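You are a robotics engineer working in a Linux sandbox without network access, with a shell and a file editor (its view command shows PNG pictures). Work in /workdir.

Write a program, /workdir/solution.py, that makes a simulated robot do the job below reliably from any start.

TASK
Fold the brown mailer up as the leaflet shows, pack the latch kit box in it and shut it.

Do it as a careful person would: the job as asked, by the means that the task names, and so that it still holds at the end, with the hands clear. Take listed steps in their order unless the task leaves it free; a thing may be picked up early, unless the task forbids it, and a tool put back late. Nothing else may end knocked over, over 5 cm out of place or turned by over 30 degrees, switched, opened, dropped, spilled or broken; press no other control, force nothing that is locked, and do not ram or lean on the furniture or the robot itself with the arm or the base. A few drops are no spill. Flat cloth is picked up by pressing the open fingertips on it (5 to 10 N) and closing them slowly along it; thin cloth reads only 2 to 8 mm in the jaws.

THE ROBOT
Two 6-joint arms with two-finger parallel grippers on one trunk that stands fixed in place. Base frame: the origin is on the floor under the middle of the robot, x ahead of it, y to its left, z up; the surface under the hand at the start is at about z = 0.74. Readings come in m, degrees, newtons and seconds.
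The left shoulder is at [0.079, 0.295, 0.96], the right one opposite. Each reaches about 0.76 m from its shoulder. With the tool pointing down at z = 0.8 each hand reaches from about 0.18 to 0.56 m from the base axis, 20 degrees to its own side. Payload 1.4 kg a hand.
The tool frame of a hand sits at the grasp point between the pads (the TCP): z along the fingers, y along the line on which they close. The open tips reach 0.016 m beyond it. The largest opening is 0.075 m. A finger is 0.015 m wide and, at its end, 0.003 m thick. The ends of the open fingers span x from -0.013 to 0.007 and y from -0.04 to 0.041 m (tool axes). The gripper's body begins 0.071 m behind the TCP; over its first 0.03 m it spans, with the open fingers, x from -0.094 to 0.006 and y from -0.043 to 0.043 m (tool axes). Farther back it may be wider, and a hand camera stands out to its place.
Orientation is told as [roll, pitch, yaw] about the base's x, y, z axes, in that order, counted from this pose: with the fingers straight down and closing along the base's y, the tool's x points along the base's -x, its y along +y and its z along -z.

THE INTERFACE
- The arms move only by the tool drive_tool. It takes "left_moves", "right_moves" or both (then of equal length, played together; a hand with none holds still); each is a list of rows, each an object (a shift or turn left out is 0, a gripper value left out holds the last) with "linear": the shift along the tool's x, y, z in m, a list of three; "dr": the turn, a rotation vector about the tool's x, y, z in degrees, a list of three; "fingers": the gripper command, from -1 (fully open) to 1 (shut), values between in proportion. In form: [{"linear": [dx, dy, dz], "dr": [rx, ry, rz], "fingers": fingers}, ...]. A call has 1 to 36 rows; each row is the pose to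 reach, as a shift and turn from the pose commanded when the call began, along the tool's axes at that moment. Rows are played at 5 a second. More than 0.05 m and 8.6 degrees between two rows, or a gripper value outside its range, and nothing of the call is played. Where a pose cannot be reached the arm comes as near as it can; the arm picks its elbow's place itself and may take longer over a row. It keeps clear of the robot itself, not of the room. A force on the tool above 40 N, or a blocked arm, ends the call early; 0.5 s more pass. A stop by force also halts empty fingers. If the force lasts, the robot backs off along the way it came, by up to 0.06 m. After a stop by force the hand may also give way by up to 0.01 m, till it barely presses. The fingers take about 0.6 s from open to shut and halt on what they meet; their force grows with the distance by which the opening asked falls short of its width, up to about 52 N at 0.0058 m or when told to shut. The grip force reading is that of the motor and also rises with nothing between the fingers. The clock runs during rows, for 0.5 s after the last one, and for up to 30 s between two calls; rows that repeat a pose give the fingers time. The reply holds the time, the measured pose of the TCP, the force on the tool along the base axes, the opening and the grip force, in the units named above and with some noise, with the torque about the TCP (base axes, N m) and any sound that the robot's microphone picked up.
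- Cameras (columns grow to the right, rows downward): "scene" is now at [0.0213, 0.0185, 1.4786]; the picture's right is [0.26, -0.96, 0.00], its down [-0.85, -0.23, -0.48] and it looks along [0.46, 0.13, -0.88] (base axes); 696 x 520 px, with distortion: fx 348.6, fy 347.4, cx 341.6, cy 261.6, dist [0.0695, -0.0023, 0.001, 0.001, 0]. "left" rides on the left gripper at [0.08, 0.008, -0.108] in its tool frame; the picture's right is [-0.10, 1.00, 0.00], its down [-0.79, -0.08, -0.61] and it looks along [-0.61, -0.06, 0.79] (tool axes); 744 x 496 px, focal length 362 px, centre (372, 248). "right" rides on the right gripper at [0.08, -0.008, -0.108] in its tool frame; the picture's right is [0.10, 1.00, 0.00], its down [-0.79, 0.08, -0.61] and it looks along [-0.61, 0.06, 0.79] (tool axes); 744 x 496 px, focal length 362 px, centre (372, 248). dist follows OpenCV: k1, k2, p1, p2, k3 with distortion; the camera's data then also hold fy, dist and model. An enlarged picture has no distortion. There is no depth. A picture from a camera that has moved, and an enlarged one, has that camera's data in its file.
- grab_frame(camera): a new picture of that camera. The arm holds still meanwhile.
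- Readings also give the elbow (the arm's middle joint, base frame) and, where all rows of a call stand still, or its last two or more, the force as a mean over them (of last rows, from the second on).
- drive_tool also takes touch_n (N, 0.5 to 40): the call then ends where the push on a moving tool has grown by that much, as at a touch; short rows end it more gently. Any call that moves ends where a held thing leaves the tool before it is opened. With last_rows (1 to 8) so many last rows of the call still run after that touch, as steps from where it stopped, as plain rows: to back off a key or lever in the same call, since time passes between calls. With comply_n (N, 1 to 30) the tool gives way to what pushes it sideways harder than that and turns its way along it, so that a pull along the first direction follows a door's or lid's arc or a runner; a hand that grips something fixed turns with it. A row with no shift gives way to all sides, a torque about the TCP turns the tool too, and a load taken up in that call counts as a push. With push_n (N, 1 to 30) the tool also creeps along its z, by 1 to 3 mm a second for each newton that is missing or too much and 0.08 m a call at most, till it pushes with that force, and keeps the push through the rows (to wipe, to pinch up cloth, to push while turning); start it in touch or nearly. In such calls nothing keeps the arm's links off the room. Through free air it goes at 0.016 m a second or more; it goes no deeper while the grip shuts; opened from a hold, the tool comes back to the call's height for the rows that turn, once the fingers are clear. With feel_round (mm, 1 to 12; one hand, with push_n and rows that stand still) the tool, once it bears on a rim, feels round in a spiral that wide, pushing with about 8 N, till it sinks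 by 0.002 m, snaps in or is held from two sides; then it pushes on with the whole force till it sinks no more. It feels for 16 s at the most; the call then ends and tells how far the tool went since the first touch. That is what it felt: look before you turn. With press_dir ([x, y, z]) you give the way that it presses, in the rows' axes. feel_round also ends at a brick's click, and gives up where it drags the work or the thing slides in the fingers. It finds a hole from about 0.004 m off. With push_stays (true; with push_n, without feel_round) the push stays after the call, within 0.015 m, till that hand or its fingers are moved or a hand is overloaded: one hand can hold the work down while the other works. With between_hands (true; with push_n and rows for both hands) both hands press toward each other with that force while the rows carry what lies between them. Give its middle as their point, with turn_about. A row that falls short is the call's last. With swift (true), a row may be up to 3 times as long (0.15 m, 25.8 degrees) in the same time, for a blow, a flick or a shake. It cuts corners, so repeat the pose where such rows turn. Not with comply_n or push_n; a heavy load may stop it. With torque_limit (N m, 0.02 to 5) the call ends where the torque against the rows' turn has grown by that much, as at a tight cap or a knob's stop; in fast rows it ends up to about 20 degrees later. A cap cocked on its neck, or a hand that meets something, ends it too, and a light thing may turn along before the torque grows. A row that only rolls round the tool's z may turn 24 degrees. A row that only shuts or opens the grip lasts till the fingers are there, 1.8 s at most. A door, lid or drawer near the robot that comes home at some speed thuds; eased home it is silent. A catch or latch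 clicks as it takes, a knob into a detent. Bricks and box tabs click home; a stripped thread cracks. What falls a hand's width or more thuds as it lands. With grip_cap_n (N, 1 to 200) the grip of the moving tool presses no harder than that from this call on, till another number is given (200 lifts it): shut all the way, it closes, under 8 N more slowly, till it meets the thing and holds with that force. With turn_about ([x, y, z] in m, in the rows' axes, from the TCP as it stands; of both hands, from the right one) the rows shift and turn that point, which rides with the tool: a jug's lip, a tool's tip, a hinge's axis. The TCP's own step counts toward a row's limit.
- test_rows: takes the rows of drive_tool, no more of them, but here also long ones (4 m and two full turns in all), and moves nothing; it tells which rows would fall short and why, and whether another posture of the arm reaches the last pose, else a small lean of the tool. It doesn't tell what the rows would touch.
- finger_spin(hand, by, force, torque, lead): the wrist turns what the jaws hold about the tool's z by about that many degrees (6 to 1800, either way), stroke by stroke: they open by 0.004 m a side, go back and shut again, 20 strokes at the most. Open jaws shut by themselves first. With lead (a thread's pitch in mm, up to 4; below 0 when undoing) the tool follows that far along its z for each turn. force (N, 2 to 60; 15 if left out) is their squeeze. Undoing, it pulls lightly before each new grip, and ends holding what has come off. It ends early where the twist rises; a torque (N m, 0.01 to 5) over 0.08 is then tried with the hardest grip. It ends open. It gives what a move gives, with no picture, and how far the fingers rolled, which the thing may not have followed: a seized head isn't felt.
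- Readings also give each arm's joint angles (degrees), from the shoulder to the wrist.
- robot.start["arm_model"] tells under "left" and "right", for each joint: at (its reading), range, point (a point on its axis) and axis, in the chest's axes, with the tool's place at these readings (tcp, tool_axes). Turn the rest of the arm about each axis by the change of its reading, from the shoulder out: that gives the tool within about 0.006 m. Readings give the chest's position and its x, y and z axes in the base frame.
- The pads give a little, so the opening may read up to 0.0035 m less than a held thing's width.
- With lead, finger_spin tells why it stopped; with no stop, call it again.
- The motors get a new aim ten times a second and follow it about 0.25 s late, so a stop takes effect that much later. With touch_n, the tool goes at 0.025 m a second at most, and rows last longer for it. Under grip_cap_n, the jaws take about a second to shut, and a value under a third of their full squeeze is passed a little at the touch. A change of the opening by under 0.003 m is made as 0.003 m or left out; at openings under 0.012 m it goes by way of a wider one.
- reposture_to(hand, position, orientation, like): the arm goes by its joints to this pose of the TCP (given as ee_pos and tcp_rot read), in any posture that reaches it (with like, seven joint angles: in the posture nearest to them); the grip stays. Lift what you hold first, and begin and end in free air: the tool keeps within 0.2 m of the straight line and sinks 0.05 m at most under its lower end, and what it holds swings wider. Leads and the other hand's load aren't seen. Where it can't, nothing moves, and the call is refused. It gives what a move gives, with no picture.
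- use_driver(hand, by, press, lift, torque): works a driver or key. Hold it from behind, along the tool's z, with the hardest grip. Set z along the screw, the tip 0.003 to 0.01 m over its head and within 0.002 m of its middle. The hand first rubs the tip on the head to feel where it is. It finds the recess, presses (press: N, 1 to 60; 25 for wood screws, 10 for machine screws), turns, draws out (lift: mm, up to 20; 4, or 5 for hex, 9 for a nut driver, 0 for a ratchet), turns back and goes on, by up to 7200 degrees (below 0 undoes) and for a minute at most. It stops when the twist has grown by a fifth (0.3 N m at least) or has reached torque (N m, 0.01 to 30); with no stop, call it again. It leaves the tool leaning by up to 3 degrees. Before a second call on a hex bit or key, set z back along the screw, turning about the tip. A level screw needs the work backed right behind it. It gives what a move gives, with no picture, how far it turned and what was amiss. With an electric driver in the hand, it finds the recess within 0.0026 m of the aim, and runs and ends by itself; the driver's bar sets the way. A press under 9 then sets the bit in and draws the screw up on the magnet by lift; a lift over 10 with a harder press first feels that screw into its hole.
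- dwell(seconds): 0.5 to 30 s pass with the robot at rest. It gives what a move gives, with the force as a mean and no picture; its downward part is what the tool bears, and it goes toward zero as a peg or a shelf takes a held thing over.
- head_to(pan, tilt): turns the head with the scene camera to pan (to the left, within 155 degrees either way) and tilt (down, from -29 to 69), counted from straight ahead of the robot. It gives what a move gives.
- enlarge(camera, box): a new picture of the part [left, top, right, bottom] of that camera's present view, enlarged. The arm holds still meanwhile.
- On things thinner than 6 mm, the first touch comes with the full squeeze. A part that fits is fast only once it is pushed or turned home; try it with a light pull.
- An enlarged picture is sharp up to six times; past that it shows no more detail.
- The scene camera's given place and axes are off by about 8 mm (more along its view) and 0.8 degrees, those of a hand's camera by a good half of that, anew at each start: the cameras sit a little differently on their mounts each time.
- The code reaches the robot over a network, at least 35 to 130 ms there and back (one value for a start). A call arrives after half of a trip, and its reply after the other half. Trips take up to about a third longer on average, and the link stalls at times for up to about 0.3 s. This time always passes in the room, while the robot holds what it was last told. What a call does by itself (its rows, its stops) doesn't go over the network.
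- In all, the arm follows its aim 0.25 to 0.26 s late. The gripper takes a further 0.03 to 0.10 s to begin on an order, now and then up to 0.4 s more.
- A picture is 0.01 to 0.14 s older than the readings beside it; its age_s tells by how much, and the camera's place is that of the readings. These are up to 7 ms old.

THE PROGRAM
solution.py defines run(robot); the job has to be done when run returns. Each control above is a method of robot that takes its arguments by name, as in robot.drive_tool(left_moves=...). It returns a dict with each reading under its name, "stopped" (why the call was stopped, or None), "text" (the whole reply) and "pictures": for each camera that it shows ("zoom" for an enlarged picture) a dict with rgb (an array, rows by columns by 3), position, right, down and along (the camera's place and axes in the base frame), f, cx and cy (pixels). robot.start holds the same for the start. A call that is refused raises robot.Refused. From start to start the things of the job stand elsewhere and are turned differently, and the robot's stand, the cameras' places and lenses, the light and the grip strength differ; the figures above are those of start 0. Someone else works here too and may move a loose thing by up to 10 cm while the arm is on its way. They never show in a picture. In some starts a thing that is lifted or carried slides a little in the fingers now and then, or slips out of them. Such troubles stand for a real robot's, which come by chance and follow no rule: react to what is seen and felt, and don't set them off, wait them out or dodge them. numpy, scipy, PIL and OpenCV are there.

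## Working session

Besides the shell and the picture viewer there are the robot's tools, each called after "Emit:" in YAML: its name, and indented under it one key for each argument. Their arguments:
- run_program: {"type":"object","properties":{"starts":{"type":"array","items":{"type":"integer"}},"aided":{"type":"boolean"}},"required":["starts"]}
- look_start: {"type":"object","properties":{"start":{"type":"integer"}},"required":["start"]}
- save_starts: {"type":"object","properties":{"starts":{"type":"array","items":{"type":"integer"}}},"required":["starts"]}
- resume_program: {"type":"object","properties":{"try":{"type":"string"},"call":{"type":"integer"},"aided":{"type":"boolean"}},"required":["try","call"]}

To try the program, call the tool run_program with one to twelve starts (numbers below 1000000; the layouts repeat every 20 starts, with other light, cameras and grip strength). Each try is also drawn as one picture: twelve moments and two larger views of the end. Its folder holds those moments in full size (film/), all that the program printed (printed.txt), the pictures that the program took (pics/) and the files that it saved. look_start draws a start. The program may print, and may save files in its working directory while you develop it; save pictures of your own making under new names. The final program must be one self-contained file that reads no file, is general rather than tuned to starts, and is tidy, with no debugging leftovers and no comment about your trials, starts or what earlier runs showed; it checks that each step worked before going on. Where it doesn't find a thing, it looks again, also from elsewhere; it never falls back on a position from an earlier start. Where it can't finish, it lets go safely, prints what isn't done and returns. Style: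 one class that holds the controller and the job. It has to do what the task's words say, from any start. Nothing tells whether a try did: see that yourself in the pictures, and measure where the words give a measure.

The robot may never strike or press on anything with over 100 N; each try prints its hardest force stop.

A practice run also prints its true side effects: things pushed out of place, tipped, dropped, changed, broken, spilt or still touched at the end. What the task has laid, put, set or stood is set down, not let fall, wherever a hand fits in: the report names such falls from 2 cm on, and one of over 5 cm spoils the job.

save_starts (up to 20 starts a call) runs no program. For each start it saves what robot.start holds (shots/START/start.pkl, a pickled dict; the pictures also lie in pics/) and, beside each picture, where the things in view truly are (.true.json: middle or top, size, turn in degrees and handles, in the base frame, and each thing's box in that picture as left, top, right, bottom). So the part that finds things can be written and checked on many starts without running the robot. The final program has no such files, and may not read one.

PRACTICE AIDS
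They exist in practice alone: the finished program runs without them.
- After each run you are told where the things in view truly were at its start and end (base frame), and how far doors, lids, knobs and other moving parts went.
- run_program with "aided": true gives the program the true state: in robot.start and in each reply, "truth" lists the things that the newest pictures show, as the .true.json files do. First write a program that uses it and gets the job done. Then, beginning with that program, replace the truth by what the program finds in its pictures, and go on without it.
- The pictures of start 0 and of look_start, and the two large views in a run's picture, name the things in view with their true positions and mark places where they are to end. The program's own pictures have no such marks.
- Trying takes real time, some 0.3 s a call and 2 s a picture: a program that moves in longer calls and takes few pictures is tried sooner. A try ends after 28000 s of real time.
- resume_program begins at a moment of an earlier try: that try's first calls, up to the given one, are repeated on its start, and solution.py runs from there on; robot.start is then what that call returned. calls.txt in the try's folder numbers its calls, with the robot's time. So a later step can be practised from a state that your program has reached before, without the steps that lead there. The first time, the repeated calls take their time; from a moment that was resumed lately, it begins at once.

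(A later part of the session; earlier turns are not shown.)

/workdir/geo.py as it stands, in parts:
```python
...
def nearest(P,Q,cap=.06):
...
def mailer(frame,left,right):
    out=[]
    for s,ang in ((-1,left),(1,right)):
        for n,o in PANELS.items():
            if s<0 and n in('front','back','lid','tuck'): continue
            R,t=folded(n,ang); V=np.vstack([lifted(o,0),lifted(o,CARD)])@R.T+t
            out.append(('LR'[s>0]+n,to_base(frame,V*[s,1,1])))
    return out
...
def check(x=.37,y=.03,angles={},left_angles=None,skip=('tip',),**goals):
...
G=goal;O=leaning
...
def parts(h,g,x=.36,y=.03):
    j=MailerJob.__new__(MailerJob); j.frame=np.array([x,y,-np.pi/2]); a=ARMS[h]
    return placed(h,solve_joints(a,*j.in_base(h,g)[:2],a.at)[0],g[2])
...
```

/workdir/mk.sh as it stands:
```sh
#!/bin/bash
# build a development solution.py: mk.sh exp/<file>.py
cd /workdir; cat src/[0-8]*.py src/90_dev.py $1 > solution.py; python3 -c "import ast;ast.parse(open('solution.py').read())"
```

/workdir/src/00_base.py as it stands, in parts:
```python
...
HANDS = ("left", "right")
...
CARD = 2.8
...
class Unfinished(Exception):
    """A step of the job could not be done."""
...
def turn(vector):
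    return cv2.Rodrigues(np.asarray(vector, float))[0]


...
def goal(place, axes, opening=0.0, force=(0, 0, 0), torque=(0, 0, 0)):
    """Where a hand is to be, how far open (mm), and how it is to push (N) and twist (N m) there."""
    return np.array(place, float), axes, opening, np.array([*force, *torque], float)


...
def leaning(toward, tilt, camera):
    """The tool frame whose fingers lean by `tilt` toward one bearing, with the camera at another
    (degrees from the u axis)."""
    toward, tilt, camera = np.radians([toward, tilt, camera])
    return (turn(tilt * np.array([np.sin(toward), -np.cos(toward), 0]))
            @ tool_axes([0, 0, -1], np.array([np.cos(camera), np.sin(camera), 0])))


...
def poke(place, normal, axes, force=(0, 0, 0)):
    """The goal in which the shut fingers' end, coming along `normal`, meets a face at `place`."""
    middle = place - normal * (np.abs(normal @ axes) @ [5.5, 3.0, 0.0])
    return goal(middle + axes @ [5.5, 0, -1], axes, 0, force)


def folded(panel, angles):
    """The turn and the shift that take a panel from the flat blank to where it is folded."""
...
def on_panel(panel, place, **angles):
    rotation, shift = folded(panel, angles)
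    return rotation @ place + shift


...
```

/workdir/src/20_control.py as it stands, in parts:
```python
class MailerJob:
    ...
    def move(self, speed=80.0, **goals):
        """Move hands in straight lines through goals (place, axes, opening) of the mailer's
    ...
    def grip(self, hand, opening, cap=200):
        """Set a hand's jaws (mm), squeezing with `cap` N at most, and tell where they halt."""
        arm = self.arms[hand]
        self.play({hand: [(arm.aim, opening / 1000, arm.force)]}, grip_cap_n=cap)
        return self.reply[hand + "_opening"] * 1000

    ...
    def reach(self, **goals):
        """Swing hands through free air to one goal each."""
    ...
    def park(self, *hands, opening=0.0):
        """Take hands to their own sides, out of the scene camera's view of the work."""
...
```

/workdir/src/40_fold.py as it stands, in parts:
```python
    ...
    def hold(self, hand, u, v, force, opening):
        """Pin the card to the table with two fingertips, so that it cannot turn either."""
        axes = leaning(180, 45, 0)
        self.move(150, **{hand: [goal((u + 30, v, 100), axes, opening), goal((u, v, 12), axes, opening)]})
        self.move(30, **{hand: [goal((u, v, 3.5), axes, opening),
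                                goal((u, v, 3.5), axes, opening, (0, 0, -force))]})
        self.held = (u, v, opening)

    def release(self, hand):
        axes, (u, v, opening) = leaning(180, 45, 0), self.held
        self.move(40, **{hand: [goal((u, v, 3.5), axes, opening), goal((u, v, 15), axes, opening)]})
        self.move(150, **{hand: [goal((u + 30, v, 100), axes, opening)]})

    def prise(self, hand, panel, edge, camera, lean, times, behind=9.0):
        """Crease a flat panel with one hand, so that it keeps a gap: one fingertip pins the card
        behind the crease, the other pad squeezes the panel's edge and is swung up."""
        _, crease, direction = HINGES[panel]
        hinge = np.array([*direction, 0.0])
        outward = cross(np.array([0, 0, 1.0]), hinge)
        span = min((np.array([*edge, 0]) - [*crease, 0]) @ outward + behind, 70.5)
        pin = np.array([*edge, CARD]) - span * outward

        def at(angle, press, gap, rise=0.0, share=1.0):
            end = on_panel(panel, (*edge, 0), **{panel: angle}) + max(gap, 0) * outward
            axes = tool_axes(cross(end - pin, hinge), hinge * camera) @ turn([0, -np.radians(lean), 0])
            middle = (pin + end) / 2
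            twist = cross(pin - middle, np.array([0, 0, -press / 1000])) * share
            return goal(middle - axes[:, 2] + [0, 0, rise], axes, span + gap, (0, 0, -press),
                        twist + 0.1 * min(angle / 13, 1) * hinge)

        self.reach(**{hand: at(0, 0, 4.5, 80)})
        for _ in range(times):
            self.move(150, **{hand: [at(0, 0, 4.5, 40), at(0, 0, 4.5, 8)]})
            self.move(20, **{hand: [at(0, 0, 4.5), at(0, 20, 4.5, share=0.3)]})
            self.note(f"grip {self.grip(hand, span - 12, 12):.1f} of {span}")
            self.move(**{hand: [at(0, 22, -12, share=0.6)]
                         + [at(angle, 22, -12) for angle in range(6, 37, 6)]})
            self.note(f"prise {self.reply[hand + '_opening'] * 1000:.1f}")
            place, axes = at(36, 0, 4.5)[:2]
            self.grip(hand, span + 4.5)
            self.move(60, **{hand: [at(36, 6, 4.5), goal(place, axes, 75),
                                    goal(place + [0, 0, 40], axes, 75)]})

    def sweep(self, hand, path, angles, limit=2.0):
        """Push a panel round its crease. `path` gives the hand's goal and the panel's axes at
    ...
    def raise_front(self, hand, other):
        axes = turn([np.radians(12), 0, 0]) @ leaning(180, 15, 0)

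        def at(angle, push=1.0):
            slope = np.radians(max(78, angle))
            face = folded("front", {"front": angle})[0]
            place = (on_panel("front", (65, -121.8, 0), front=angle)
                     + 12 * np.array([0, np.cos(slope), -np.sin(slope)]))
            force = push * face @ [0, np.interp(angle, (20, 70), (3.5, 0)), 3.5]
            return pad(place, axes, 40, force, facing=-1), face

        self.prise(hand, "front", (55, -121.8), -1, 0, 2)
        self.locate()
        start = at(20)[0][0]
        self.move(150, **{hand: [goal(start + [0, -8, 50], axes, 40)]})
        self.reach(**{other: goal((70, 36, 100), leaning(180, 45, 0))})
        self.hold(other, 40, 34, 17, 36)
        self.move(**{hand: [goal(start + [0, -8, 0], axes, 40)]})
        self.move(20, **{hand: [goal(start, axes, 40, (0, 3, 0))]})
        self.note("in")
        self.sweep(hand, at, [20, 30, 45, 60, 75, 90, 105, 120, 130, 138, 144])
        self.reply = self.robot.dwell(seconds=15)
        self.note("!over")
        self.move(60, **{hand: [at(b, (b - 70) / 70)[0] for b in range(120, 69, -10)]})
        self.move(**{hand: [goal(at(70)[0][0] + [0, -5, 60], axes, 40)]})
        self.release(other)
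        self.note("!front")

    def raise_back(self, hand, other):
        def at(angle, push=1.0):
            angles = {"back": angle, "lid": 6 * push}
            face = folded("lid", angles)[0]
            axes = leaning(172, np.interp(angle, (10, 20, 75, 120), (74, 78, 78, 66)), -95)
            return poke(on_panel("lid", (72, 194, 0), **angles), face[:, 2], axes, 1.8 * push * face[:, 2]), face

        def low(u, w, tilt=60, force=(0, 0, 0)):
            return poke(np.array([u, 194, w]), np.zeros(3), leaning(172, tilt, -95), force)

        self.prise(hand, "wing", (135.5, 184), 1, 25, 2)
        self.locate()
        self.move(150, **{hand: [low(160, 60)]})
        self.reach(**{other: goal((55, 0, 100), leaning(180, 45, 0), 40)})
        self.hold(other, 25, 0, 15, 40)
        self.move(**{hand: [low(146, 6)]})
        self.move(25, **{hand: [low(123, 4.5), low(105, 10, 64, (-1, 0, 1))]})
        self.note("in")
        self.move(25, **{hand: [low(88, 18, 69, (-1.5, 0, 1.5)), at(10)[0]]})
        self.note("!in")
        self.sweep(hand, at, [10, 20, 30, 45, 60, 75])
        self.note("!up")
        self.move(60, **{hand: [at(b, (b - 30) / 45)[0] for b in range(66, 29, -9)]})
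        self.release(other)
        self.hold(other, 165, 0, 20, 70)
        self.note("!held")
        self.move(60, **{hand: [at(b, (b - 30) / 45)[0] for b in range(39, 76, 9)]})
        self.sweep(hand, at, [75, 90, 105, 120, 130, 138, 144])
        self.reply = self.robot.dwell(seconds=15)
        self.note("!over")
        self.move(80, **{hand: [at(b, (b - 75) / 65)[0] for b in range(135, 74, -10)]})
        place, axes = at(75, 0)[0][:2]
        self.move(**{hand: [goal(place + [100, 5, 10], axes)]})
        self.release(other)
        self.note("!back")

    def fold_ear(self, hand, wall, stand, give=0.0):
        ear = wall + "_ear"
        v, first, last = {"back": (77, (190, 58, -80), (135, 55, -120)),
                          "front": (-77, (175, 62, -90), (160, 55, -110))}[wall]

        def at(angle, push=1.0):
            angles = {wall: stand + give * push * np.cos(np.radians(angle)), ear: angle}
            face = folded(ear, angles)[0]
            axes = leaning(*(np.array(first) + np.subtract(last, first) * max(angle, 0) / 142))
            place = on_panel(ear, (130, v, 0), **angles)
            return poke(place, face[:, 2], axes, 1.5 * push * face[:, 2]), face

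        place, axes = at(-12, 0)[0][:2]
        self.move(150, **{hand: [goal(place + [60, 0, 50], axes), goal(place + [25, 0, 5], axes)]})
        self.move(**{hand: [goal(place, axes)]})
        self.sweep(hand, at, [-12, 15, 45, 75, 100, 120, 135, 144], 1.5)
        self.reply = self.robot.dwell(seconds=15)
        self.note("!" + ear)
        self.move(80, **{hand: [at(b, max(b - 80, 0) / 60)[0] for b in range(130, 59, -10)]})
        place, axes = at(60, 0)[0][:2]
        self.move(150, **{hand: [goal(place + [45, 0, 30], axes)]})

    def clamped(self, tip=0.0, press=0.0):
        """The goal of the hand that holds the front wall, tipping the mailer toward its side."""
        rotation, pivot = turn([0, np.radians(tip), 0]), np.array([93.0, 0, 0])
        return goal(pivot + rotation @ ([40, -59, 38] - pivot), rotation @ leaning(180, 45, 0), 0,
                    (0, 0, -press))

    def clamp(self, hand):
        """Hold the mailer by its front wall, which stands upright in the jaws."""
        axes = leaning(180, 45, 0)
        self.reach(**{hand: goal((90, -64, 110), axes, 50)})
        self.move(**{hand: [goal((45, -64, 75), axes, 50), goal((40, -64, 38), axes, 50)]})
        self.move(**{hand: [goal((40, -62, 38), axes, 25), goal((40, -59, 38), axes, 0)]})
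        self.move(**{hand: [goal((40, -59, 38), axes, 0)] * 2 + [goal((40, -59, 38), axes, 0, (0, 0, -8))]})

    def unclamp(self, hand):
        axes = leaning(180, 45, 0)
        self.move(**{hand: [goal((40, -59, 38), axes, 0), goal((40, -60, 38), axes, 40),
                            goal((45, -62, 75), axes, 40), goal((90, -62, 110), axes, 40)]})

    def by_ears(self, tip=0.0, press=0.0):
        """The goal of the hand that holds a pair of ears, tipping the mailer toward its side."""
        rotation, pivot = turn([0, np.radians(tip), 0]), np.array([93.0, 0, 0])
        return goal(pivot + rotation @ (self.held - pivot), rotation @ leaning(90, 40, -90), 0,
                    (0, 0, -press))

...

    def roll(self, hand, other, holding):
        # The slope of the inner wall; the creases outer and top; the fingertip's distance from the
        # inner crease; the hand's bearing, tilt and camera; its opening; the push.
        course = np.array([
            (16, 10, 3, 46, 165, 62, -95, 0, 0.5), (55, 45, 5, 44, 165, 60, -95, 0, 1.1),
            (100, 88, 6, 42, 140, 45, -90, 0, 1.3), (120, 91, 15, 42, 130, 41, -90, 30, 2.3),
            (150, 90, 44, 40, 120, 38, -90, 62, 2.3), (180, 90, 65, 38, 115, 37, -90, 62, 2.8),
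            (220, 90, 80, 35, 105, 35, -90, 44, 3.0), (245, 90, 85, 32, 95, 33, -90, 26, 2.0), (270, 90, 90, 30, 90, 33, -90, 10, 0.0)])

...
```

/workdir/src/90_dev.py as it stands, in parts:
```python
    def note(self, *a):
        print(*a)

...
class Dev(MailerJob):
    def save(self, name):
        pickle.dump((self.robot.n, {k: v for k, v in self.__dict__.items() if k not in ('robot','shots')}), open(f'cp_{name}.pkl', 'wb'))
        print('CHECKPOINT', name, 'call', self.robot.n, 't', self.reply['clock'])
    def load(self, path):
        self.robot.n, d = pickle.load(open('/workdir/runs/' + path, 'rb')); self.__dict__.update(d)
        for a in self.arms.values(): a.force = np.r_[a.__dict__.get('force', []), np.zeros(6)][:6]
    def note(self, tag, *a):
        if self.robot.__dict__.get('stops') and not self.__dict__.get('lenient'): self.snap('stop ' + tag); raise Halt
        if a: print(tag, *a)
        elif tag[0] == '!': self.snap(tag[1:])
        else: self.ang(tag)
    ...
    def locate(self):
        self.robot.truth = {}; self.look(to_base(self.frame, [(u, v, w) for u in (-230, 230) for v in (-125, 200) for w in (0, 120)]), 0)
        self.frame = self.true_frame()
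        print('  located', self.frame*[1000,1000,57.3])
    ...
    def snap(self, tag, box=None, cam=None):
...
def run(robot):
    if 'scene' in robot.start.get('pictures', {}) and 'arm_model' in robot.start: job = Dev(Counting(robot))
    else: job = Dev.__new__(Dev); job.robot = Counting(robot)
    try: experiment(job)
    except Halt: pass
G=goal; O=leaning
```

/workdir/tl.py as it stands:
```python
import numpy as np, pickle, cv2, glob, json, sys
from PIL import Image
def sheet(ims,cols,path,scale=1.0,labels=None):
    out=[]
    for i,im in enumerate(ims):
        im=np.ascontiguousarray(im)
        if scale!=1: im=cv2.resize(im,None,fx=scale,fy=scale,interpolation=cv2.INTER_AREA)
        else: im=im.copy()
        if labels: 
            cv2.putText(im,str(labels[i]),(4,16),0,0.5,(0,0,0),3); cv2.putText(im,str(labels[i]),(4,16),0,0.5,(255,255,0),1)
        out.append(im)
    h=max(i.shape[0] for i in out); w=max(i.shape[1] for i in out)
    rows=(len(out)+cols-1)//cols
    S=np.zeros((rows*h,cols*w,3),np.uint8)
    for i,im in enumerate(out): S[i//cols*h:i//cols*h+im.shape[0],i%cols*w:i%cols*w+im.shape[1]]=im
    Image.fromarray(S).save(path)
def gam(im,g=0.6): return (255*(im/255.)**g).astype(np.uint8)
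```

```bash
cd /workdir; python3 - <<'E'
s=open('src/40_fold.py').read()
a=s.index('    def raise_back('); b=s.index('    def fold_ear(')
s=s[:a]+'''    def raise_back(self, hand, other):
        """Tip the mailer by its front wall, get a finger under the lid's wing and swing it up."""
        def at(angle, push=1.0):
            angles = {"back": angle, "lid": 5 * push, "wing": 6 * push}
            face = folded("wing", angles)[0]
            axes = leaning(170, np.interp(angle, (10, 60), (62, 70)), -95)
            place = on_panel("wing", (121, 198, 0), **angles)
            return poke(place, face[:, 2], axes, 1.4 * push * face[:, 2]), face

        def low(u, w):
            return poke(np.array([u, 198, w]), np.zeros(3), leaning(170, 62, -95))

        self.clamp(other)
        self.locate()
        self.reach(**{hand: low(170, 70)})
        self.move(**{hand: [low(155, 8)], other: [self.clamped(7)]})
        self.note("!tipped")
        self.move(50, **{hand: [low(122, 8), low(122, 22)]})
        self.move(50, **{hand: [at(8)[0], at(12)[0]], other: [self.clamped(0), self.clamped(0, 8)]})
        self.note("!under")
        self.sweep(hand, at, [12, 30, 55, 80, 100, 112, 120], 1.0)
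        self.reply = self.robot.dwell(seconds=10)
        self.note("!over")
        self.move(80, **{hand: [at(b, (b - 55) / 65)[0] for b in range(115, 54, -10)]})
        place, axes = at(55, 0)[0][:2]
        self.move(150, **{hand: [goal(place + [50, 5, 10], axes)]})
        self.note("!back")

    def by_lid(self, tip=0.0, press=0.0, back=87.0, opening=0.0):
        """The goal of the hand that holds the lid upright, tipping the mailer toward its side."""
        rotation, pivot = turn([0, np.radians(tip), 0]), np.array([93.0, 0, 0])
        place = on_panel("back", (62, 165, CARD / 2), back=back)
        axes = turn([np.radians(back - 90), 0, 0]) @ leaning(180, 62, 0)
        return goal(pivot + rotation @ (place - pivot), rotation @ axes, opening, (0, 0, -press))

    def take_lid(self, hand, back):
        place, axes = self.by_lid(back=back)[:2]
        self.reach(**{hand: goal(place - 100 * axes[:, 2], axes, 70)})
        self.move(**{hand: [goal(place, axes, 70), goal(place, axes, 10)]})
        self.grip(hand, 0, 4)
        self.note("pinched")
        self.move(50, **{hand: [self.by_lid(back=(back + 87) / 2), self.by_lid()]})
        self.note(f"lid {self.grip(hand, 0):.1f}")
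        self.move(**{hand: [self.by_lid(0, 8)]})

    def leave_lid(self, hand, back):
        self.move(50, **{hand: [self.by_lid(), self.by_lid(back=back)]})
        self.grip(hand, 70)
        place, axes = self.by_lid(back=back)[:2]
        self.move(150, **{hand: [goal(place - 100 * axes[:, 2], axes, 70)]})

'''+s[b:]
a=s.index('    def by_ears('); b=s.index('    def roll(')
open('old/ears_clamp.py','w').write(s[a:b])
s=s[:a]+s[b:]
s=s.replace('''            force = push * face @ [0, np.interp(angle, (20, 70), (3.5, 0)), 3.5]''','''            force = push * face @ [0, np.interp(angle, (20, 70), (3.5, 0)),
                                   np.interp(angle, (132, 146), (3.5, 8))]''')
s=s.replace("[20, 30, 45, 60, 75, 90, 105, 120, 130, 138, 144])\n        self.reply = self.robot.dwell(seconds=15)\n        self.note(\"!over\")\n        self.move(60, **{hand: [at(b, (b - 70) / 70)[0] for b in range(120, 69, -10)]})","[20, 30, 45, 60, 75, 90, 110, 130, 140, 147])\n        self.reply = self.robot.dwell(seconds=15)\n        self.note(\"!over\")\n        self.move(60, **{hand: [at(b, max(b - 85, 0) / 55)[0] for b in range(130, 69, -10)]})")
s=s.replace('''            self.move(**{hand: [at(0, 22, -12, share=0.6)]
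                         + [at(angle, 22, -12) for angle in range(6, 37, 6)]})''','''            self.move(**{hand: [at(0, 22, -12, share=0.6)]})
            self.move(**{hand: [at(angle, 22, -12) for angle in range(6, 37, 6)]})''')
open('src/40_fold.py','w').write(s)
E
cat > exp/b1.py <<'E'
def experiment(j):
    j.load('022_start0/cp_sq.pkl')
    j.raise_front('right','left'); j.locate(); j.save('front'); j.verbose=1
    j.raise_back('left','right'); j.save('back')
E
./mk.sh exp/b1.py; cat > o.py <<'E'
from geo import *
cl=G((40,-59,38),O(180,45,0))
for B in (105,115,120,125):
    print(B,check(.36,.03,dict(front=90,back=B,lid=6,wing=4),right=cl,skip=('tip','finger')), [ (n,round(nearest(parts('right',cl),[(n,V)],.1)[0]*1000)) for n,V in mailer(np.array([.36,.03,-np.pi/2]),{},dict(back=B,lid=6,wing=0)) if n in('Rlid','Rtuck','Rwing')])
E
OMP_NUM_THREADS=1 python3 o.py
```

```text
105 r [ 39  22 134  -9  57 -41] z 59:camera rob 60:- card 0:l4/Rtuck |  [('Rlid', 13), ('Rtuck', 0), ('Rwing', 15)]
115 r [ 39  22 134  -9  57 -41] z 59:camera rob 60:- card 0:body/Rlid |  [('Rlid', 0), ('Rtuck', 0), ('Rwing', 0)]
120 r [ 39  22 134  -9  57 -41] z 59:camera rob 60:- card 0:body/Rlid |  [('Rlid', 0), ('Rtuck', 0), ('Rwing', 0)]
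125 r [ 39  22 134  -9  57 -41] z 59:camera rob 60:- card 0:body/Rlid |  [('Rlid', 0), ('Rtuck', 0), ('Rwing', 0)]
```

```bash
cd /workdir; cat > o.py <<'E'
from geo import *
for u,tilt,F in ((40,45,70),(55,55,90),(55,55,72),(60,60,72),(55,50,60)):
  R=turn([np.radians(90-F),0,0]); cl=G(on_panel('front',(u,-59-36.6,1.4),front=F),R@O(180,tilt,0))
  print(u,tilt,F,check(.36,.03,dict(front=F),right=cl,skip=('tip','finger')))
  for B in (105,112,120,128):
    print('  ',B, [ (n,round(nearest(parts('right',cl),[(n,V)],.1)[0]*1000)) for n,V in mailer(np.array([.36,.03,-np.pi/2]),{},dict(back=B,lid=5,wing=0)) if n in('Rlid','Rtuck','Rwing')])
E
OMP_NUM_THREADS=1 python3 o.py
```

```text
40 45 70 r [ 49  18 150 -36  73 -42] z 54:camera rob 53:body/plate card 35:camera/Rfront_ear | 
   105 [('Rlid', 67), ('Rtuck', 41), ('Rwing', 67)]
   112 [('Rlid', 46), ('Rtuck', 34), ('Rwing', 46)]
   120 [('Rlid', 21), ('Rtuck', 7), ('Rwing', 23)]
   128 [('Rlid', 0), ('Rtuck', 0), ('Rwing', 0)]
55 55 90 r [ 33  22 142 -23  46 -42] z 33:camera rob 60:- card 31:body/Rfront_ear | 
   105 [('Rlid', 15), ('Rtuck', 9), ('Rwing', 17)]
   112 [('Rlid', 0), ('Rtuck', 0), ('Rwing', 0)]
   120 [('Rlid', 0), ('Rtuck', 0), ('Rwing', 0)]
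   128 [('Rlid', 0), ('Rtuck', 0), ('Rwing', 0)]
55 55 72 r [ 40  22 156 -49  59 -45] z 30:camera rob 58:body/plate card 30:body/Rfront_ear | 
   105 [('Rlid', 63), ('Rtuck', 61), ('Rwing', 63)]
   112 [('Rlid', 41), ('Rtuck', 35), ('Rwing', 42)]
   120 [('Rlid', 18), ('Rtuck', 4), ('Rwing', 20)]
   128 [('Rlid', 9), ('Rtuck', 0), ('Rwing', 0)]
60 60 72 r [ 36  26 158 -58  52 -45] z 18:camera rob 58:body/plate card 26:body/Rfront_ear | 
   105 [('Rlid', 65), ('Rtuck', 62), ('Rwing', 63)]
   112 [('Rlid', 44), ('Rtuck', 37), ('Rwing', 43)]
   120 [('Rlid', 25), ('Rtuck', 8), ('Rwing', 21)]
   128 [('Rlid', 13), ('Rtuck', 3), ('Rwing', 1)]
55 50 60 r [ 49  24 161 -61  75 -47] z 38:camera rob 28:body/plate card 34:body/Rfront_ear | 
   105 [('Rlid', 89), ('Rtuck', 82), ('Rwing', 84)]
   112 [('Rlid', 69), ('Rtuck', 69), ('Rwing', 66)]
   120 [('Rlid', 44), ('Rtuck', 38), ('Rwing', 44)]
   128 [('Rlid', 23), ('Rtuck', 6), ('Rwing', 22)]
```

```bash
cd /workdir; cat > o.py <<'E'
from geo import *
for u,v,tilt,tow,op in ((25,0,45,180,40),(65,-8,45,180,30),(65,-8,58,180,30),(65,-8,55,165,30),(70,-5,60,180,30),(70,-5,55,150,30)):
  cl=G((u,v,3),O(tow,tilt,tow-180),op)
  print(u,v,tilt,tow,check(.36,.03,dict(front=87,front_ear=-10),right=cl,skip=('tip',)))
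  print('  ',[(B,round(nearest(parts('right',cl),[(n,V) for n,V in mailer(np.array([.36,.03,-np.pi/2]),{},dict(back=B,lid=5,wing=0)) if n in('Rlid','Rtuck','Rwing','Rback_ear')],.1)[0]*1000)) for B in (80,90,95,100,105,112,120)])
E
OMP_NUM_THREADS=1 python3 o.py
```

```text
25 0 45 180 r [ 35  36 119  -7  55 -45] z 25:camera rob 60:- card 18:finger/Rfront | 
   [(80, 0), (90, 0), (95, 0), (100, 0), (105, 0), (112, 0), (120, 0)]
65 -8 45 180 r [ 31  33 126  -7  52 -50] z 25:camera rob 60:- card 19:finger/Rfront_ear | 
   [(80, 13), (90, 5), (95, 0), (100, 0), (105, 0), (112, 0), (120, 0)]
65 -8 58 180 r [ 25  36 132 -24  40 -48] z -9:camera rob 60:- card 19:finger/Rfront_ear | 
   [(80, 19), (90, 4), (95, 0), (100, 0), (105, 0), (112, 0), (120, 0)]
65 -8 55 165 r [ 30  33 140 -40  54 -30] z -2:camera rob 60:- card 2:body/Rfront_ear | 
   [(80, 40), (90, 17), (95, 5), (100, 0), (105, 0), (112, 0), (120, 0)]
70 -5 60 180 r [ 24  37 133 -25  37 -49] z -14:camera rob 60:- card 23:finger/Rfront_ear | 
   [(80, 16), (90, 7), (95, 0), (100, 0), (105, 0), (112, 0), (120, 0)]
70 -5 55 150 r [ 34  33 146 -53  69 -16] z -2:camera rob 60:- card 0:finger/Rfront | 
   [(80, 45), (90, 22), (95, 9), (100, 0), (105, 0), (112, 0), (120, 0)]
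```

```bash
cd /workdir; python3 - <<'E'
s=open('src/40_fold.py').read()
a=s.index('    def raise_back('); b=s.index('    def by_lid(')
s=s[:a]+'''    def raise_back(self, hand, other):
        """Tip the mailer by its front wall to get a finger under the lid's wing, and lift by
        that. Then fold the back wall over by the lid, the other hand holding clear of it."""
        def under(u, w):
            return poke(np.array([u, 198, w]), np.zeros(3), leaning(170, 62, -95))

        def by_wing(angle, push=1.0):
            angles = {"back": angle, "lid": 5 * push, "wing": 6 * push}
            face = folded("wing", angles)[0]
            axes = leaning(170, np.interp(angle, (10, 60), (62, 70)), -95)
            place = on_panel("wing", (121, 198, 0), **angles)
            return poke(place, face[:, 2], axes, 1.4 * push * face[:, 2]), face

        def by_lid(angle, push=1.0):
            angles = {"back": angle, "lid": 6 * push}
            face = folded("lid", angles)[0]
            axes = leaning(np.interp(angle, (60, 100), (162, 172)),
                           np.interp(angle, (75, 120), (78, 66)), -95)
            place = on_panel("lid", (72, 194, 0), **angles)
            return poke(place, face[:, 2], axes, 1.8 * push * face[:, 2]), face

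        self.clamp(other)
        self.locate()
        self.reach(**{hand: under(170, 70)})
        self.move(**{hand: [under(155, 7)], other: [self.clamped(7)]})
        self.note("!tipped")
        self.move(50, **{hand: [under(122, 7), under(122, 14)]})
        self.unclamp(other)
        self.hold(other, 25, 0, 15, 40)
        self.note("!under")
        self.move(50, **{hand: [by_wing(5)[0]]})
        self.sweep(hand, by_wing, [5, 20, 40, 58, 72], 1.0)
        self.move(80, **{hand: [by_wing(b, max(b - 32, 0) / 40)[0] for b in range(64, 15, -8)]})
        self.release(other)
        self.hold(other, 165, 0, 20, 70)
        self.move(**{hand: [by_lid(20, 0)[0]]})
        self.note("!held")
        self.move(60, **{hand: [by_lid(b, (b - 30) / 45)[0] for b in range(30, 76, 9)]})
        self.sweep(hand, by_lid, [75, 90, 105, 120, 132, 142])
        self.reply = self.robot.dwell(seconds=15)
        self.note("!over")
        self.move(80, **{hand: [by_lid(b, max(b - 80, 0) / 60)[0] for b in range(130, 69, -10)]})
        place, axes = by_lid(70, 0)[0][:2]
        self.move(**{hand: [goal(place + [100, 5, 10], axes)]})
        self.release(other)
        self.note("!back")

'''+s[b:]
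s=s.replace('''        self.move(**{hand: [goal((40, -59, 38), axes, 0), goal((40, -60, 38), axes, 40),
                            goal((45, -62, 75), axes, 40), goal((90, -62, 110), axes, 40)]})''','''        self.move(**{hand: [self.clamped()]})
        self.grip(hand, 30)
        self.move(**{hand: [goal((45, -60, 75), axes, 30), goal((80, -60, 110), axes, 30)]})''')
open('src/40_fold.py','w').write(s)
E
./mk.sh exp/b1.py
```

```text
(no output)
```

Emit:
resume_program:
  try: "022_start0"
  call: 111
  aided: true

```text
start 0: the program ran to its end; ended at 321 s after 79 calls; force stops 0; side effects: none; picture: runs/063_start0/film.png
truly, at the start (base frame, m): brown mailer middle [0.375, 0.164, 0.741], turned -127.0 degrees; latch kit box middle [0.454, -0.119, 0.754], turned -2.0 degrees; brown mailer inside top [0.379, 0.162, 0.743], turned -127.0 degrees; brown mailer front wall middle [0.303, 0.218, 0.741], turned to 0.0 degrees (shut 90.0, open 0.0); brown mailer left front ear middle [0.373, 0.311, 0.741], turned to -0.0 degrees (shut 90.0, open 0.0); brown mailer left outer wall middle [0.45, 0.264, 0.741], turned to -0.0 degrees (shut 90.0, open 0.0); brown mailer right front ear middle [0.234, 0.124, 0.741], turned to -0.0 degrees (shut 90.0, open 0.0); brown mailer right outer wall middle [0.301, 0.064, 0.741], turned to -0.0 degrees (shut 90.0, open 0.0); brown mailer back wall middle [0.448, 0.11, 0.741], turned to -0.0 degrees (shut 90.0, open 0.0); brown mailer left wall top middle [0.471, 0.292, 0.741], turned to 0.0 degrees (shut 90.0, open 0.0); brown mailer left back ear middle [0.516, 0.204, 0.741], turned to 0.0 degrees (shut 90.0, open 0.0); brown mailer right wall top middle [0.28, 0.036, 0.741], turned to 0.0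 degrees (shut 90.0, open 0.0); brown mailer left inner wall middle [0.491, 0.32, 0.741], turned to 0.0 degrees (shut 90.0, open 0.0); brown mailer right back ear middle [0.378, 0.018, 0.741], turned to 0.0 degrees (shut 90.0, open 0.0); brown mailer right inner wall middle [0.259, 0.008, 0.741], turned to 0.0 degrees (shut 90.0, open 0.0); brown mailer lid middle [0.519, 0.057, 0.741], turned to -0.0 degrees (shut 90.0, open 0.0)
truly, at the end (base frame, m): brown mailer middle [0.365, 0.024, 0.742], turned -92.0 degrees; latch kit box middle [0.551, -0.234, 0.754], turned 60.0 degrees; brown mailer inside top [0.369, 0.024, 0.743], turned -92.0 degrees; brown mailer right inner wall middle [0.357, -0.17, 0.742], turned to 0.6 degrees (shut 90.0, open 0.0); brown mailer right wall top middle [0.358, -0.136, 0.742], turned to -0.3 degrees (shut 90.0, open 0.0); brown mailer right outer wall middle [0.36, -0.101, 0.742], turned to 0.0 degrees (shut 90.0, open 0.0); brown mailer right front ear middle [0.296, -0.09, 0.771], turned to -6.5 degrees (shut 90.0, open 0.0); brown mailer left back ear middle [0.459, 0.136, 0.742], turned to 0.1 degrees (shut 90.0, open 0.0); brown mailer right back ear middle [0.449, -0.096, 0.742], turned to 1.1 degrees (shut 90.0, open 0.0); brown mailer left lid wing middle [0.549, 0.122, 0.744], turned to 5.2 degrees (shut 90.0, open 0.0); brown mailer left inner wall middle [0.373, 0.218, 0.742], turned to -0.0 degrees (shut 90.0, open 0.0); brown mailer left wall top middle [0.371, 0.184, 0.742], turned to 0.2 degrees (shut 90.0, open 0.0); brown mailer left outer wall middle [0.37, 0.149, 0.742], turned to 0.0 degrees (shut 90.0, open 0.0); brown mailer left front ear middle [0.305, 0.142, 0.771], turned to -6.2 degrees (shut 90.0,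 open 0.0); brown mailer front wall middle [0.303, 0.026, 0.773], turned to 84.8 degrees (shut 90.0, open 0.0); brown mailer right lid wing middle [0.541, -0.089, 0.742], turned to 1.2 degrees (shut 90.0, open 0.0)
truly, parts that move: brown mailer front wall turns from 90 (shut) to 0 (open) degrees: 0 at the start, 0 to 142.7 on the way, 84.8 at the end; brown mailer left front ear turns from 90 (shut) to 0 (open) degrees: -0 at the start, -17.6 to -0 on the way, -6.2 at the end; brown mailer left outer wall turns from 90 (shut) to 0 (open) degrees: -0 at the start, -0 to 0.2 on the way, 0 at the end; brown mailer right front ear turns from 90 (shut) to 0 (open) degrees: -0 at the start, -17.6 to -0 on the way, -6.5 at the end; brown mailer right outer wall turns from 90 (shut) to 0 (open) degrees: -0 at the start, -0.1 to 6.4 on the way, 0 at the end; brown mailer back wall turns from 90 (shut) to 0 (open) degrees: -0 at the start, -0.1 to 11.7 on the way, 0.6 at the end; brown mailer left wall top turns from 90 (shut) to 0 (open) degrees: 0 at the start, 0 to 0.4 on the way, 0.2 at the end; brown mailer left back ear turns from 90 (shut) to 0 (open) degrees: 0 at the start, 0 to 0.1 on the way, 0.1 at the end
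[grip 70.7 of 70.5]  | 0 -0 y-0.2 | r:58 -89 -2 F(-1 -0 22)
[prise 60.6] F=13 | -0 2 y-0.0 | r:57 -81 15 F(0 0 18)
[grip 64.0 of 70.5]  | -0 1 y-0.0 | r:58 -89 -2 F(-2 -1 21)
[prise 60.1] F=49 | -0 1 y0.0 | r:57 -81 15 F(-0 -1 19)
  located [362.8  36.4 -91.9]
[in] F=21 | 0 -0 y0.0 | l:44 28 0 F(1 -2 18) r:66 -94 15 F(1 -5 0)
[147 [-1.2 -0.3  3. ]] F=141 eLF=-13 eRF=-13 | 0 0 y0.2 | r:66 0 37 F(2 -4 10)
[over] F=143 eLF=-18 eRF=-18 | 0 1 y0.3 |
[front] F=85 eLF=-6.3 eRF=-6.3 | 0 1 y0.3 | l:69 32 99 F(0 1 -0) r:67 -63 110 F(-1 1 -0)
  located [363.6  36.1 -91.6]
CHECKPOINT front call 150 t 242.2
  located [362.5  35.1 -91.5]
[tipped] F=91 eLF=-6.3 eRB=4.2 eRF=-7.6 oR=6.3 | 3 -0 y0.2 UP13 t7 | l:160 188 3 F(-1 -2 1) r:45 -59 44 F(-1 1 -0)
[under] B=2.4 F=85 eLF=-6.3 eRF=-6.6 wL=4.5 | 6 1 y-1.1 | l:124 187 8 F(0 0 -1) r:28 -2 -1 F(-0 -0 16)
[20 [1.  6.6 8. ]] B=12 eRB=1.2 lid=5.5 oR=0.7 wL=15 | 6 1 y-1.2 | l:121 180 43 F(1 3 -1)
[40 [ 3.7 -2.8 -8.5]] B=0.8 lid=-1.1 wL=5.2 | 6 1 y-1.2 | l:117 154 101 F(1 2 -1)
[58 [ 1.   1.5 -5.2]]  | 6 1 y-1.2 | l:120 119 122 F(1 2 -0)
[72 [ 0.1  1.1 -2.7]]  | 6 1 y-1.2 | l:121 90 134 F(1 1 -1)
[held] F=85 eRF=-6.6 wL=5.2 | 5 1 y-1.1 | l:76 180 39 F(1 1 1) r:170 -7 -1 F(-1 -2 22)
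[90 [  1.3   1.2 -10.2]] wR=1.3 | 5 1 y-1.1 | l:71 43 134 F(-1 -0 -0)
[105 [-0.2 -1.  -4. ]]  | 5 1 y-1.1 | l:72 14 132 F(0 2 -2)
[120 [-0.5 -1.3 -1.3]]  | 5 1 y-1.1 | l:73 -16 119 F(-1 1 -1)
[132 [-1.3 -0.5 -1.4]]  | 5 1 y-1.1 | l:74 -39 101 F(-1 1 0)
[142 [-1.7 -0.8 -1.7]]  | 5 1 y-1.1 | l:74 -55 83 F(1 1 1)
[over] F=85 eLF=-6.2 eRF=-6.5 | 5 1 y-1.1 |
[back] F=85 eLF=-6.2 eRF=-6.5 wL=5.2 | 5 1 y-1.0 | l:171 114 134 F(1 1 0) r:194 -1 100 F(-0 1 -1)
CHECKPOINT back call 190 t 320.5
```

```bash
cd /workdir; python3 - <<'E'
s=open('src/40_fold.py').read()
a=s.index('        def under(u, w):'); b=s.index('        self.sweep(hand, by_lid, [75, 90')
s=s[:a]+'''        def under(u, w, tilt):
            return poke(np.array([u, 198, w]), np.zeros(3), leaning(172, tilt, -95))

        def at(angle, push=1.0):
            angles = {"back": angle, "lid": 6 * push}
            face = folded("lid", angles)[0]
            axes = leaning(172, np.interp(angle, (10, 20, 75, 120), (74, 78, 78, 66)), -95)
            place = on_panel("lid", (74, 196, 0), **angles)
            return poke(place, face[:, 2], axes, 1.8 * push * face[:, 2]), face

        self.clamp(other)
        self.locate()
        self.reach(**{hand: under(175, 70, 60)})
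        self.move(**{hand: [under(160, 8, 60)], other: [self.clamped(10)]})
        self.note("!tipped")
        self.move(50, **{hand: [under(120, 10, 63), under(90, 17, 68), under(76, 22, 72)]})
        self.note("!in")
        self.unclamp(other)
        self.hold(other, 25, 0, 15, 40)
        self.note("!under")
        self.sweep(hand, at, [5, 20, 30, 45, 60, 75])
        self.move(60, **{hand: [at(b, (b - 30) / 45)[0] for b in range(66, 29, -9)]})
        self.release(other)
        self.hold(other, 165, 0, 20, 70)
        self.note("!held")
        self.move(60, **{hand: [at(b, (b - 30) / 45)[0] for b in range(39, 76, 9)]})
'''+s[b:]
s=s.replace('self.sweep(hand, by_lid,','self.sweep(hand, at,').replace('[by_lid(b, max','[at(b, max').replace('= by_lid(70, 0)','= at(70, 0)')
open('src/40_fold.py','w').write(s)
E
cat > exp/b2.py <<'E'
def experiment(j):
    j.load('063_start0/cp_front.pkl'); j.verbose=1
    j.raise_back('left','right'); j.park(*HANDS); j.locate(); j.save('back'); j.verbose=0
    j.take_lid('right',80); j.note('!lid')
    j.frame=np.array([.40,.03,-np.pi/2]); j.move(40,right=[j.by_lid()]); j.locate(); j.move(right=[j.by_lid(0,8)]); j.note('!carried')
    j.reach(left=G((200,60,90),O(190,58,-80)))
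    j.fold_ear('left','back',87); j.fold_ear('left','front',84)
    j.leave_lid('right',82); j.park(*HANDS); j.locate()
    j.take_lid('left',80); j.note('!lid')
    j.reach(right=G((200,60,90),O(190,58,-80)))
    j.fold_ear('right','back',87); j.fold_ear('right','front',84); j.note('!ears')
    j.save('ears')
E
sed -i 's/place, axes = at(-12, 0)\[0\]\[:2\]/place, axes = at(-24, 0)[0][:2]/; s/\[-12, 15, 45, 75, 100, 120, 135, 144\]/[-24, 15, 45, 75, 100, 120, 135, 144]/' src/40_fold.py
./mk.sh exp/b2.py
```

```text
(no output)
```

Emit:
resume_program:
  try: "063_start0"
  call: 150
  aided: true

```text
start 0: the program ran to its end; ended at 480 s after 120 calls; force stops 0; side effects: none; picture: runs/064_start0/film.png
truly, at the start (base frame, m): brown mailer middle [0.375, 0.164, 0.741], turned -127.0 degrees; latch kit box middle [0.454, -0.119, 0.754], turned -2.0 degrees; brown mailer inside top [0.379, 0.162, 0.743], turned -127.0 degrees; brown mailer front wall middle [0.303, 0.218, 0.741], turned to 0.0 degrees (shut 90.0, open 0.0); brown mailer left front ear middle [0.373, 0.311, 0.741], turned to -0.0 degrees (shut 90.0, open 0.0); brown mailer left outer wall middle [0.45, 0.264, 0.741], turned to -0.0 degrees (shut 90.0, open 0.0); brown mailer right front ear middle [0.234, 0.124, 0.741], turned to -0.0 degrees (shut 90.0, open 0.0); brown mailer right outer wall middle [0.301, 0.064, 0.741], turned to -0.0 degrees (shut 90.0, open 0.0); brown mailer back wall middle [0.448, 0.11, 0.741], turned to -0.0 degrees (shut 90.0, open 0.0); brown mailer left wall top middle [0.471, 0.292, 0.741], turned to 0.0 degrees (shut 90.0, open 0.0); brown mailer left back ear middle [0.516, 0.204, 0.741], turned to 0.0 degrees (shut 90.0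, open 0.0); brown mailer right wall top middle [0.28, 0.036, 0.741], turned to 0.0 degrees (shut 90.0, open 0.0); brown mailer left inner wall middle [0.491, 0.32, 0.741], turned to 0.0 degrees (shut 90.0, open 0.0); brown mailer right back ear middle [0.378, 0.018, 0.741], turned to 0.0 degrees (shut 90.0, open 0.0); brown mailer right inner wall middle [0.259, 0.008, 0.741], turned to 0.0 degrees (shut 90.0, open 0.0); brown mailer lid middle [0.519, 0.057, 0.741], turned to -0.0 degrees (shut 90.0, open 0.0)
truly, at the end (base frame, m): brown mailer middle [0.399, -0.041, 0.741], turned -92.0 degrees; latch kit box middle [0.549, -0.223, 0.754], turned 58.0 degrees; brown mailer inside top [0.403, -0.041, 0.743], turned -92.0 degrees; brown mailer right inner wall middle [0.393, -0.235, 0.742], turned to 0.5 degrees (shut 90.0, open 0.0); brown mailer right wall top middle [0.394, -0.201, 0.742], turned to 1.0 degrees (shut 90.0, open 0.0); brown mailer left back ear middle [0.486, 0.073, 0.758], turned to -0.0 degrees (shut 90.0, open 0.0); brown mailer right front ear middle [0.331, -0.155, 0.771], turned to -6.2 degrees (shut 90.0, open 0.0); brown mailer right outer wall middle [0.395, -0.166, 0.742], turned to 0.0 degrees (shut 90.0, open 0.0); brown mailer back wall middle [0.484, -0.043, 0.759], turned to 32.9 degrees (shut 90.0, open 0.0); brown mailer left lid wing middle [0.557, 0.058, 0.815], turned to 25.3 degrees (shut 90.0, open 0.0); brown mailer left outer wall middle [0.402, 0.084, 0.742], turned to 0.0 degrees (shut 90.0, open 0.0); brown mailer lid middle [0.559, -0.045, 0.807], turned to -0.4 degrees (shut 90.0, open 0.0); brown mailer left wall top middle [0.403, 0.119, 0.742], turned to 0.1 degrees (shut 90.0, open 0.0); brown mailer left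 front ear middle [0.338, 0.077, 0.771], turned to -3.9 degrees (shut 90.0, open 0.0); brown mailer right back ear middle [0.48, -0.159, 0.757], turned to -1.6 degrees (shut 90.0, open 0.0); brown mailer front wall middle [0.337, -0.039, 0.773], turned to 84.4 degrees (shut 90.0, open 0.0)
truly, parts that move: brown mailer front wall turns from 90 (shut) to 0 (open) degrees: 0 at the start, 0 to 142.7 on the way, 84.4 at the end; brown mailer left front ear turns from 90 (shut) to 0 (open) degrees: -0 at the start, -17.6 to -0 on the way, -3.9 at the end; brown mailer left outer wall turns from 90 (shut) to 0 (open) degrees: -0 at the start, -0 to 1.2 on the way, 0 at the end; brown mailer right front ear turns from 90 (shut) to 0 (open) degrees: -0 at the start, -17.6 to -0 on the way, -6.2 at the end; brown mailer right outer wall turns from 90 (shut) to 0 (open) degrees: -0 at the start, -0.2 to 6.9 on the way, 0 at the end; brown mailer back wall turns from 90 (shut) to 0 (open) degrees: -0 at the start, -0.1 to 87.1 on the way, 32.9 at the end; brown mailer left wall top turns from 90 (shut) to 0 (open) degrees: 0 at the start, 0 to 0.4 on the way, 0.1 at the end; brown mailer left back ear turns from 90 (shut) to 0 (open) degrees: 0 at the start, 0 to 0.1 on the way, -0 at the end
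eRB=4.2 eRF=-8.0 oR=6.9 tR=1.6 | 3 0 y0.2 UP17 t9 | l:164 192 8 F(-1 -3 0) r:46 -59 47 F(-0 -1 2)
[in] F=91 eLF=-6.3 eRB=2.6 eRF=-8.2 oR=6.8 wL=2.5 | 5 1 y-0.7 UP18 t9 | l:82 192 15 F(1 2 -2)
[under] B=10 F=85 eLF=-6.3 eRF=-6.6 lid=4.3 wL=13 | 11 3 y-3.6 | r:28 -2 -0 F(-0 0 16)
[20 [0.4 4.  6.2]] B=14 eRB=1.2 lid=6.8 oR=0.8 wL=28 | 11 3 y-3.6 | l:74 181 42 F(1 4 -3)
[30 [-0.4  7.   5.9]] B=24 | 11 3 y-3.6 | l:75 170 62 F(2 2 -4)
[45 [-1.6  2.3  0.1]] B=44 wL=24 | 11 3 y-3.6 | l:76 149 97 F(1 3 -3)
[60 [-2.2  0.9 -3.3]] B=62 wL=20 wR=1.3 | 11 3 y-3.6 | l:76 119 121 F(1 3 -2)
[75 [-2.5 -0.1 -1. ]] B=78 lid=5.6 wL=18 | 11 3 y-3.6 | l:77 87 134 F(1 5 -2)
[held] B=35 F=85 eRF=-6.5 wL=12 | 11 3 y-3.7 | l:75 175 67 F(0 -2 2) r:169 -7 -1 F(1 -2 22)
[90 [-2.9  3.6  0.1]] B=87 eRB=-2.0 lid=4.5 oR=2.4 tR=3.6 wL=23 wR=-7.4 | 14 -3 y-1.6 UP9 t5 | l:77 53 135 F(3 4 -2)
[105 [  1.7   1.4 -12.1]] B=33 eRB=-0.6 oR=-0.2 tR=2.5 wL=25 | 13 -5 y-0.8 | l:73 7 128 F(1 -0 -0)
[120 [ 0.9 -1.7 -2.7]] wR=-0.8 | 13 -5 y-0.8 | l:73 -19 120 F(1 1 1)
[132 [ 0.2 -3.1 -1.9]]  | 13 -5 y-0.8 | l:74 -42 104 F(-1 -0 -0)
[142 [-0.5 -1.9 -1.9]]  | 13 -5 y-0.8 | l:75 -58 85 F(0 0 0)
[over] B=33 F=84 eLF=-6.2 eRF=-6.5 tR=2.4 | 13 -5 y-0.8 |
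[back] F=84 eRF=-6.5 wL=25 | 13 -4 y-1.3 | l:173 112 139 F(-1 -1 0) r:195 -0 99 F(-1 0 -0)
  located [358.8  22.6 -92.8]
CHECKPOINT back call 192 t 322.8
[pinched] lid=-0.3 tR=1.3 | -0 0 y0.1 | r:65 77 104 F(1 -0 0)
[lid 0.0]  | -0 0 y0.1 | r:64 63 107 F(-0 1 -1)
[lid] B=33 F=84 eRF=-6.5 wL=25 | -0 0 y0.0 | r:82 47 78 F(0 -0 1)
  located [358.9  22.8 -92.8]
[carried] B=33 F=84 eRF=-6.5 wL=25 | -0 0 y-0.0 | r:85 44 68 F(-1 2 -1)
[144 [ 0.4 -0.6 -0.3]]  | 14 1 y-2.3 | l:58 29 21 F(0 1 0)
[back_ear] B=32 F=84 eLF=-6.2 eRF=-6.5 | 15 0 y-2.7 |
[144 [-0.1  0.2 -0.6]] eLF=-4.0 | 70 41 y-1.2 UP0 t1 | l:60 -38 23 F(0 1 -2)
[front_ear] B=33 F=84 eLF=-4.0 eRF=-6.5 | 73 43 y0.5 |
  located [399.1 -51.8 -92.6]
[pinched]  | -0 -0 y0.1 | l:64 78 105 F(-0 -0 0)
[lid 0.0]  | -0 -0 y0.1 | l:64 64 107 F(-0 1 0)
[lid] B=33 F=84 eLF=-3.9 wL=25 | -0 -0 y0.1 | l:80 51 74 F(0 0 0)
[144 [ 0.9 -0.   1.7]]  | -16 -3 y0.6 | r:59 27 20 F(1 1 -0)
[back_ear] B=33 F=84 eLF=-3.9 eRB=-1.6 eRF=-6.5 wL=25 | -17 -3 y0.8 |
[144 [ 2.  -0.5 -2.2]]  | -17 -3 y0.8 | r:61 -40 22 F(1 0 -1)
[front_ear] B=33 F=84 eLF=-3.9 eRB=-1.6 eRF=-6.2 wL=25 | -17 -3 y0.8 | l:81 49 71 F(-0 -0 1)
[ears] B=33 F=84 eLF=-3.9 eRB=-1.6 eRF=-6.2 wL=25 | -17 -3 y0.8 | r:160 -35 52 F(-0 -1 -1)
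CHECKPOINT ears call 270 t 480.3
```

```bash
cd /workdir; cat > o.py <<'E'
from geo import *
for x in (.36,):
 for B in (35,45):
  for vf,tilt in ((165,72),(165,80),(180,80),(180,88),(195,90),(195,100)):
    A=dict(front=85,back=B,wing=0)
    R=turn([np.radians(B-90),0,0])
    g=G(on_panel('lid',(62,vf,1.4),**A),R@O(180,tilt,0),70)
    print(B,vf,tilt,check(x,.03,A,left=g,skip=('tip','finger')))
for B in (87,108):
  for vf,tilt in ((180,62),(180,75),(180,88)):
    A=dict(front=85,back=B,wing=0,back_ear=85,front_ear=85)
    R=turn([np.radians(B-90),0,0])
    g=G(on_panel('lid',(62,vf,1.4),**A),R@O(180,tilt,0),0)
    print(B,vf,tilt,check(.39,.03,A,left=g,right=g,skip=('tip','finger')))
E
OMP_NUM_THREADS=1 python3 o.py
```

```text
35 165 72 l [  5  88  20  86  12 -51] MISS6 z 26:camera rob 60:- card 4:body/Lwing | 
35 165 80 l [  4  87  27  86   6 -60] MISS34 z 8:camera rob 60:- card 6:body/Lwing | 
35 180 80 l [  4  97   4  86   7 -39] MISS43 z 27:camera rob 60:- card 7:body/Lwing | 
35 180 88 l [  3  65  81 -21   4  18] MISS2 z 12:camera rob 60:- card 11:body/Lwing | 
35 195 90 l [  3  72  80 -63   4  55] z 16:camera rob 60:- card 12:body/Lwing | 
35 195 100 l [  3  74  85 -86  12  71] MISS18 z 9:camera rob 60:- card 11:body/Lwing | 
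45 165 72 l [  6  79  33  86  14 -64] MISS2 z 34:camera rob 60:- card 3:body/Lwing | 
45 165 80 l [  5  77  42  80   7 -65] z 19:camera rob 60:- card 6:body/Lwing | 
45 180 80 l [  4  81  32  86   7 -65] z 30:camera rob 60:- card 8:body/Lwing | 
45 180 88 l [  3  59  90 -23   4   9] MISS1 z 19:camera rob 60:- card 11:body/Lwing | 
45 195 90 l [  3  64  90 -65   4  44] z 24:camera rob 60:- card 12:body/Lwing | 
45 195 100 l [  3  67  94 -86  11  59] MISS4 z 18:camera rob 60:- card 11:body/Lwing | 
87 180 62 l [ 10  33  97  33  29 -69] z 102:camera rob 60:- card 15:body/Lwing | r [ 18  34  98  19  32 -54] z 102:camera rob 60:- card 15:body/Rwing | hands 110:tip/tip
87 180 75 l [  7  35 104  19  16 -65] z 70:camera rob 60:- card 7:body/Lwing | r [ 15  35 108  -6  20 -43] z 70:camera rob 60:- card 7:body/Rwing | hands 115:tip/tip
87 180 88 l [  4  40 118 -44   4 -23] z 41:camera rob 60:- card 11:body/Lwing | r [ 13  44 117 -64  13  -6] z 41:camera rob 60:- card 10:body/Rwing | hands 121:tip/tip
108 180 62 l [ 13  16 131  -5  34 -68] z 96:camera rob 60:- card 12:body/Lwing | r [ 23  19 129 -16  41 -56] z 96:camera rob 60:- card 13:body/Rwing | hands 109:tip/tip
108 180 75 l [  8  23 133 -18  19 -66] z 65:camera rob 60:- card 6:body/Lwing | r [ 18  26 133 -37  27 -49] z 66:camera rob 60:- card 6:body/Rwing | hands 115:tip/tip
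108 180 88 l [  5  36 136 -65   6 -37] z 38:camera rob 60:- card 11:body/Lwing | r [ 15  41 134 -79  16 -25] z 38:camera rob 60:- card 10:body/Rwing | hands 121:tip/tip
```

```bash
cd /workdir; python3 - <<'E'
s=open('src/40_fold.py').read()
s=s.replace('''            place = on_panel("lid", (74, 196, 0), **angles)
            return poke(place, face[:, 2], axes, 1.8 * push * face[:, 2]), face''','''            place = on_panel("lid", (np.interp(angle, (20, 45), (72, 64)), 192, 0), **angles)
            return poke(place, face[:, 2], axes, push * face @ [0, -0.6, 1.8]), face''')
s=s.replace('''        self.note("!under")
        self.sweep(hand, at, [5''','''        self.locate()
        self.sweep(hand, at, [5''')
s=s.replace('''        self.note("!held")
''','''        self.locate()
''')
s=s.replace('''        self.note(f"lid {self.grip(hand, 0):.1f}")
''','''        self.note(f"lid {self.grip(hand, 0):.1f}")
        if self.reply[hand + "_opening"] < 0.001:
            raise Unfinished("the lid was missed")
''').replace('place = on_panel("back", (62, 165, CARD / 2), back=back)','place = on_panel("back", (62, 175, CARD / 2), back=back)').replace('@ leaning(180, 62, 0)','@ leaning(180, 58, 0)')
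open('src/40_fold.py','w').write(s)
s=open('src/90_dev.py').read()
s=s.replace("except Halt: pass","except Halt: pass\n    except Unfinished as e: print('UNFINISHED', e); job.lenient=True; job.snap('unfinished')")
open('src/90_dev.py','w').write(s)
E
./mk.sh exp/b2.py
```

```text
(no output)
```

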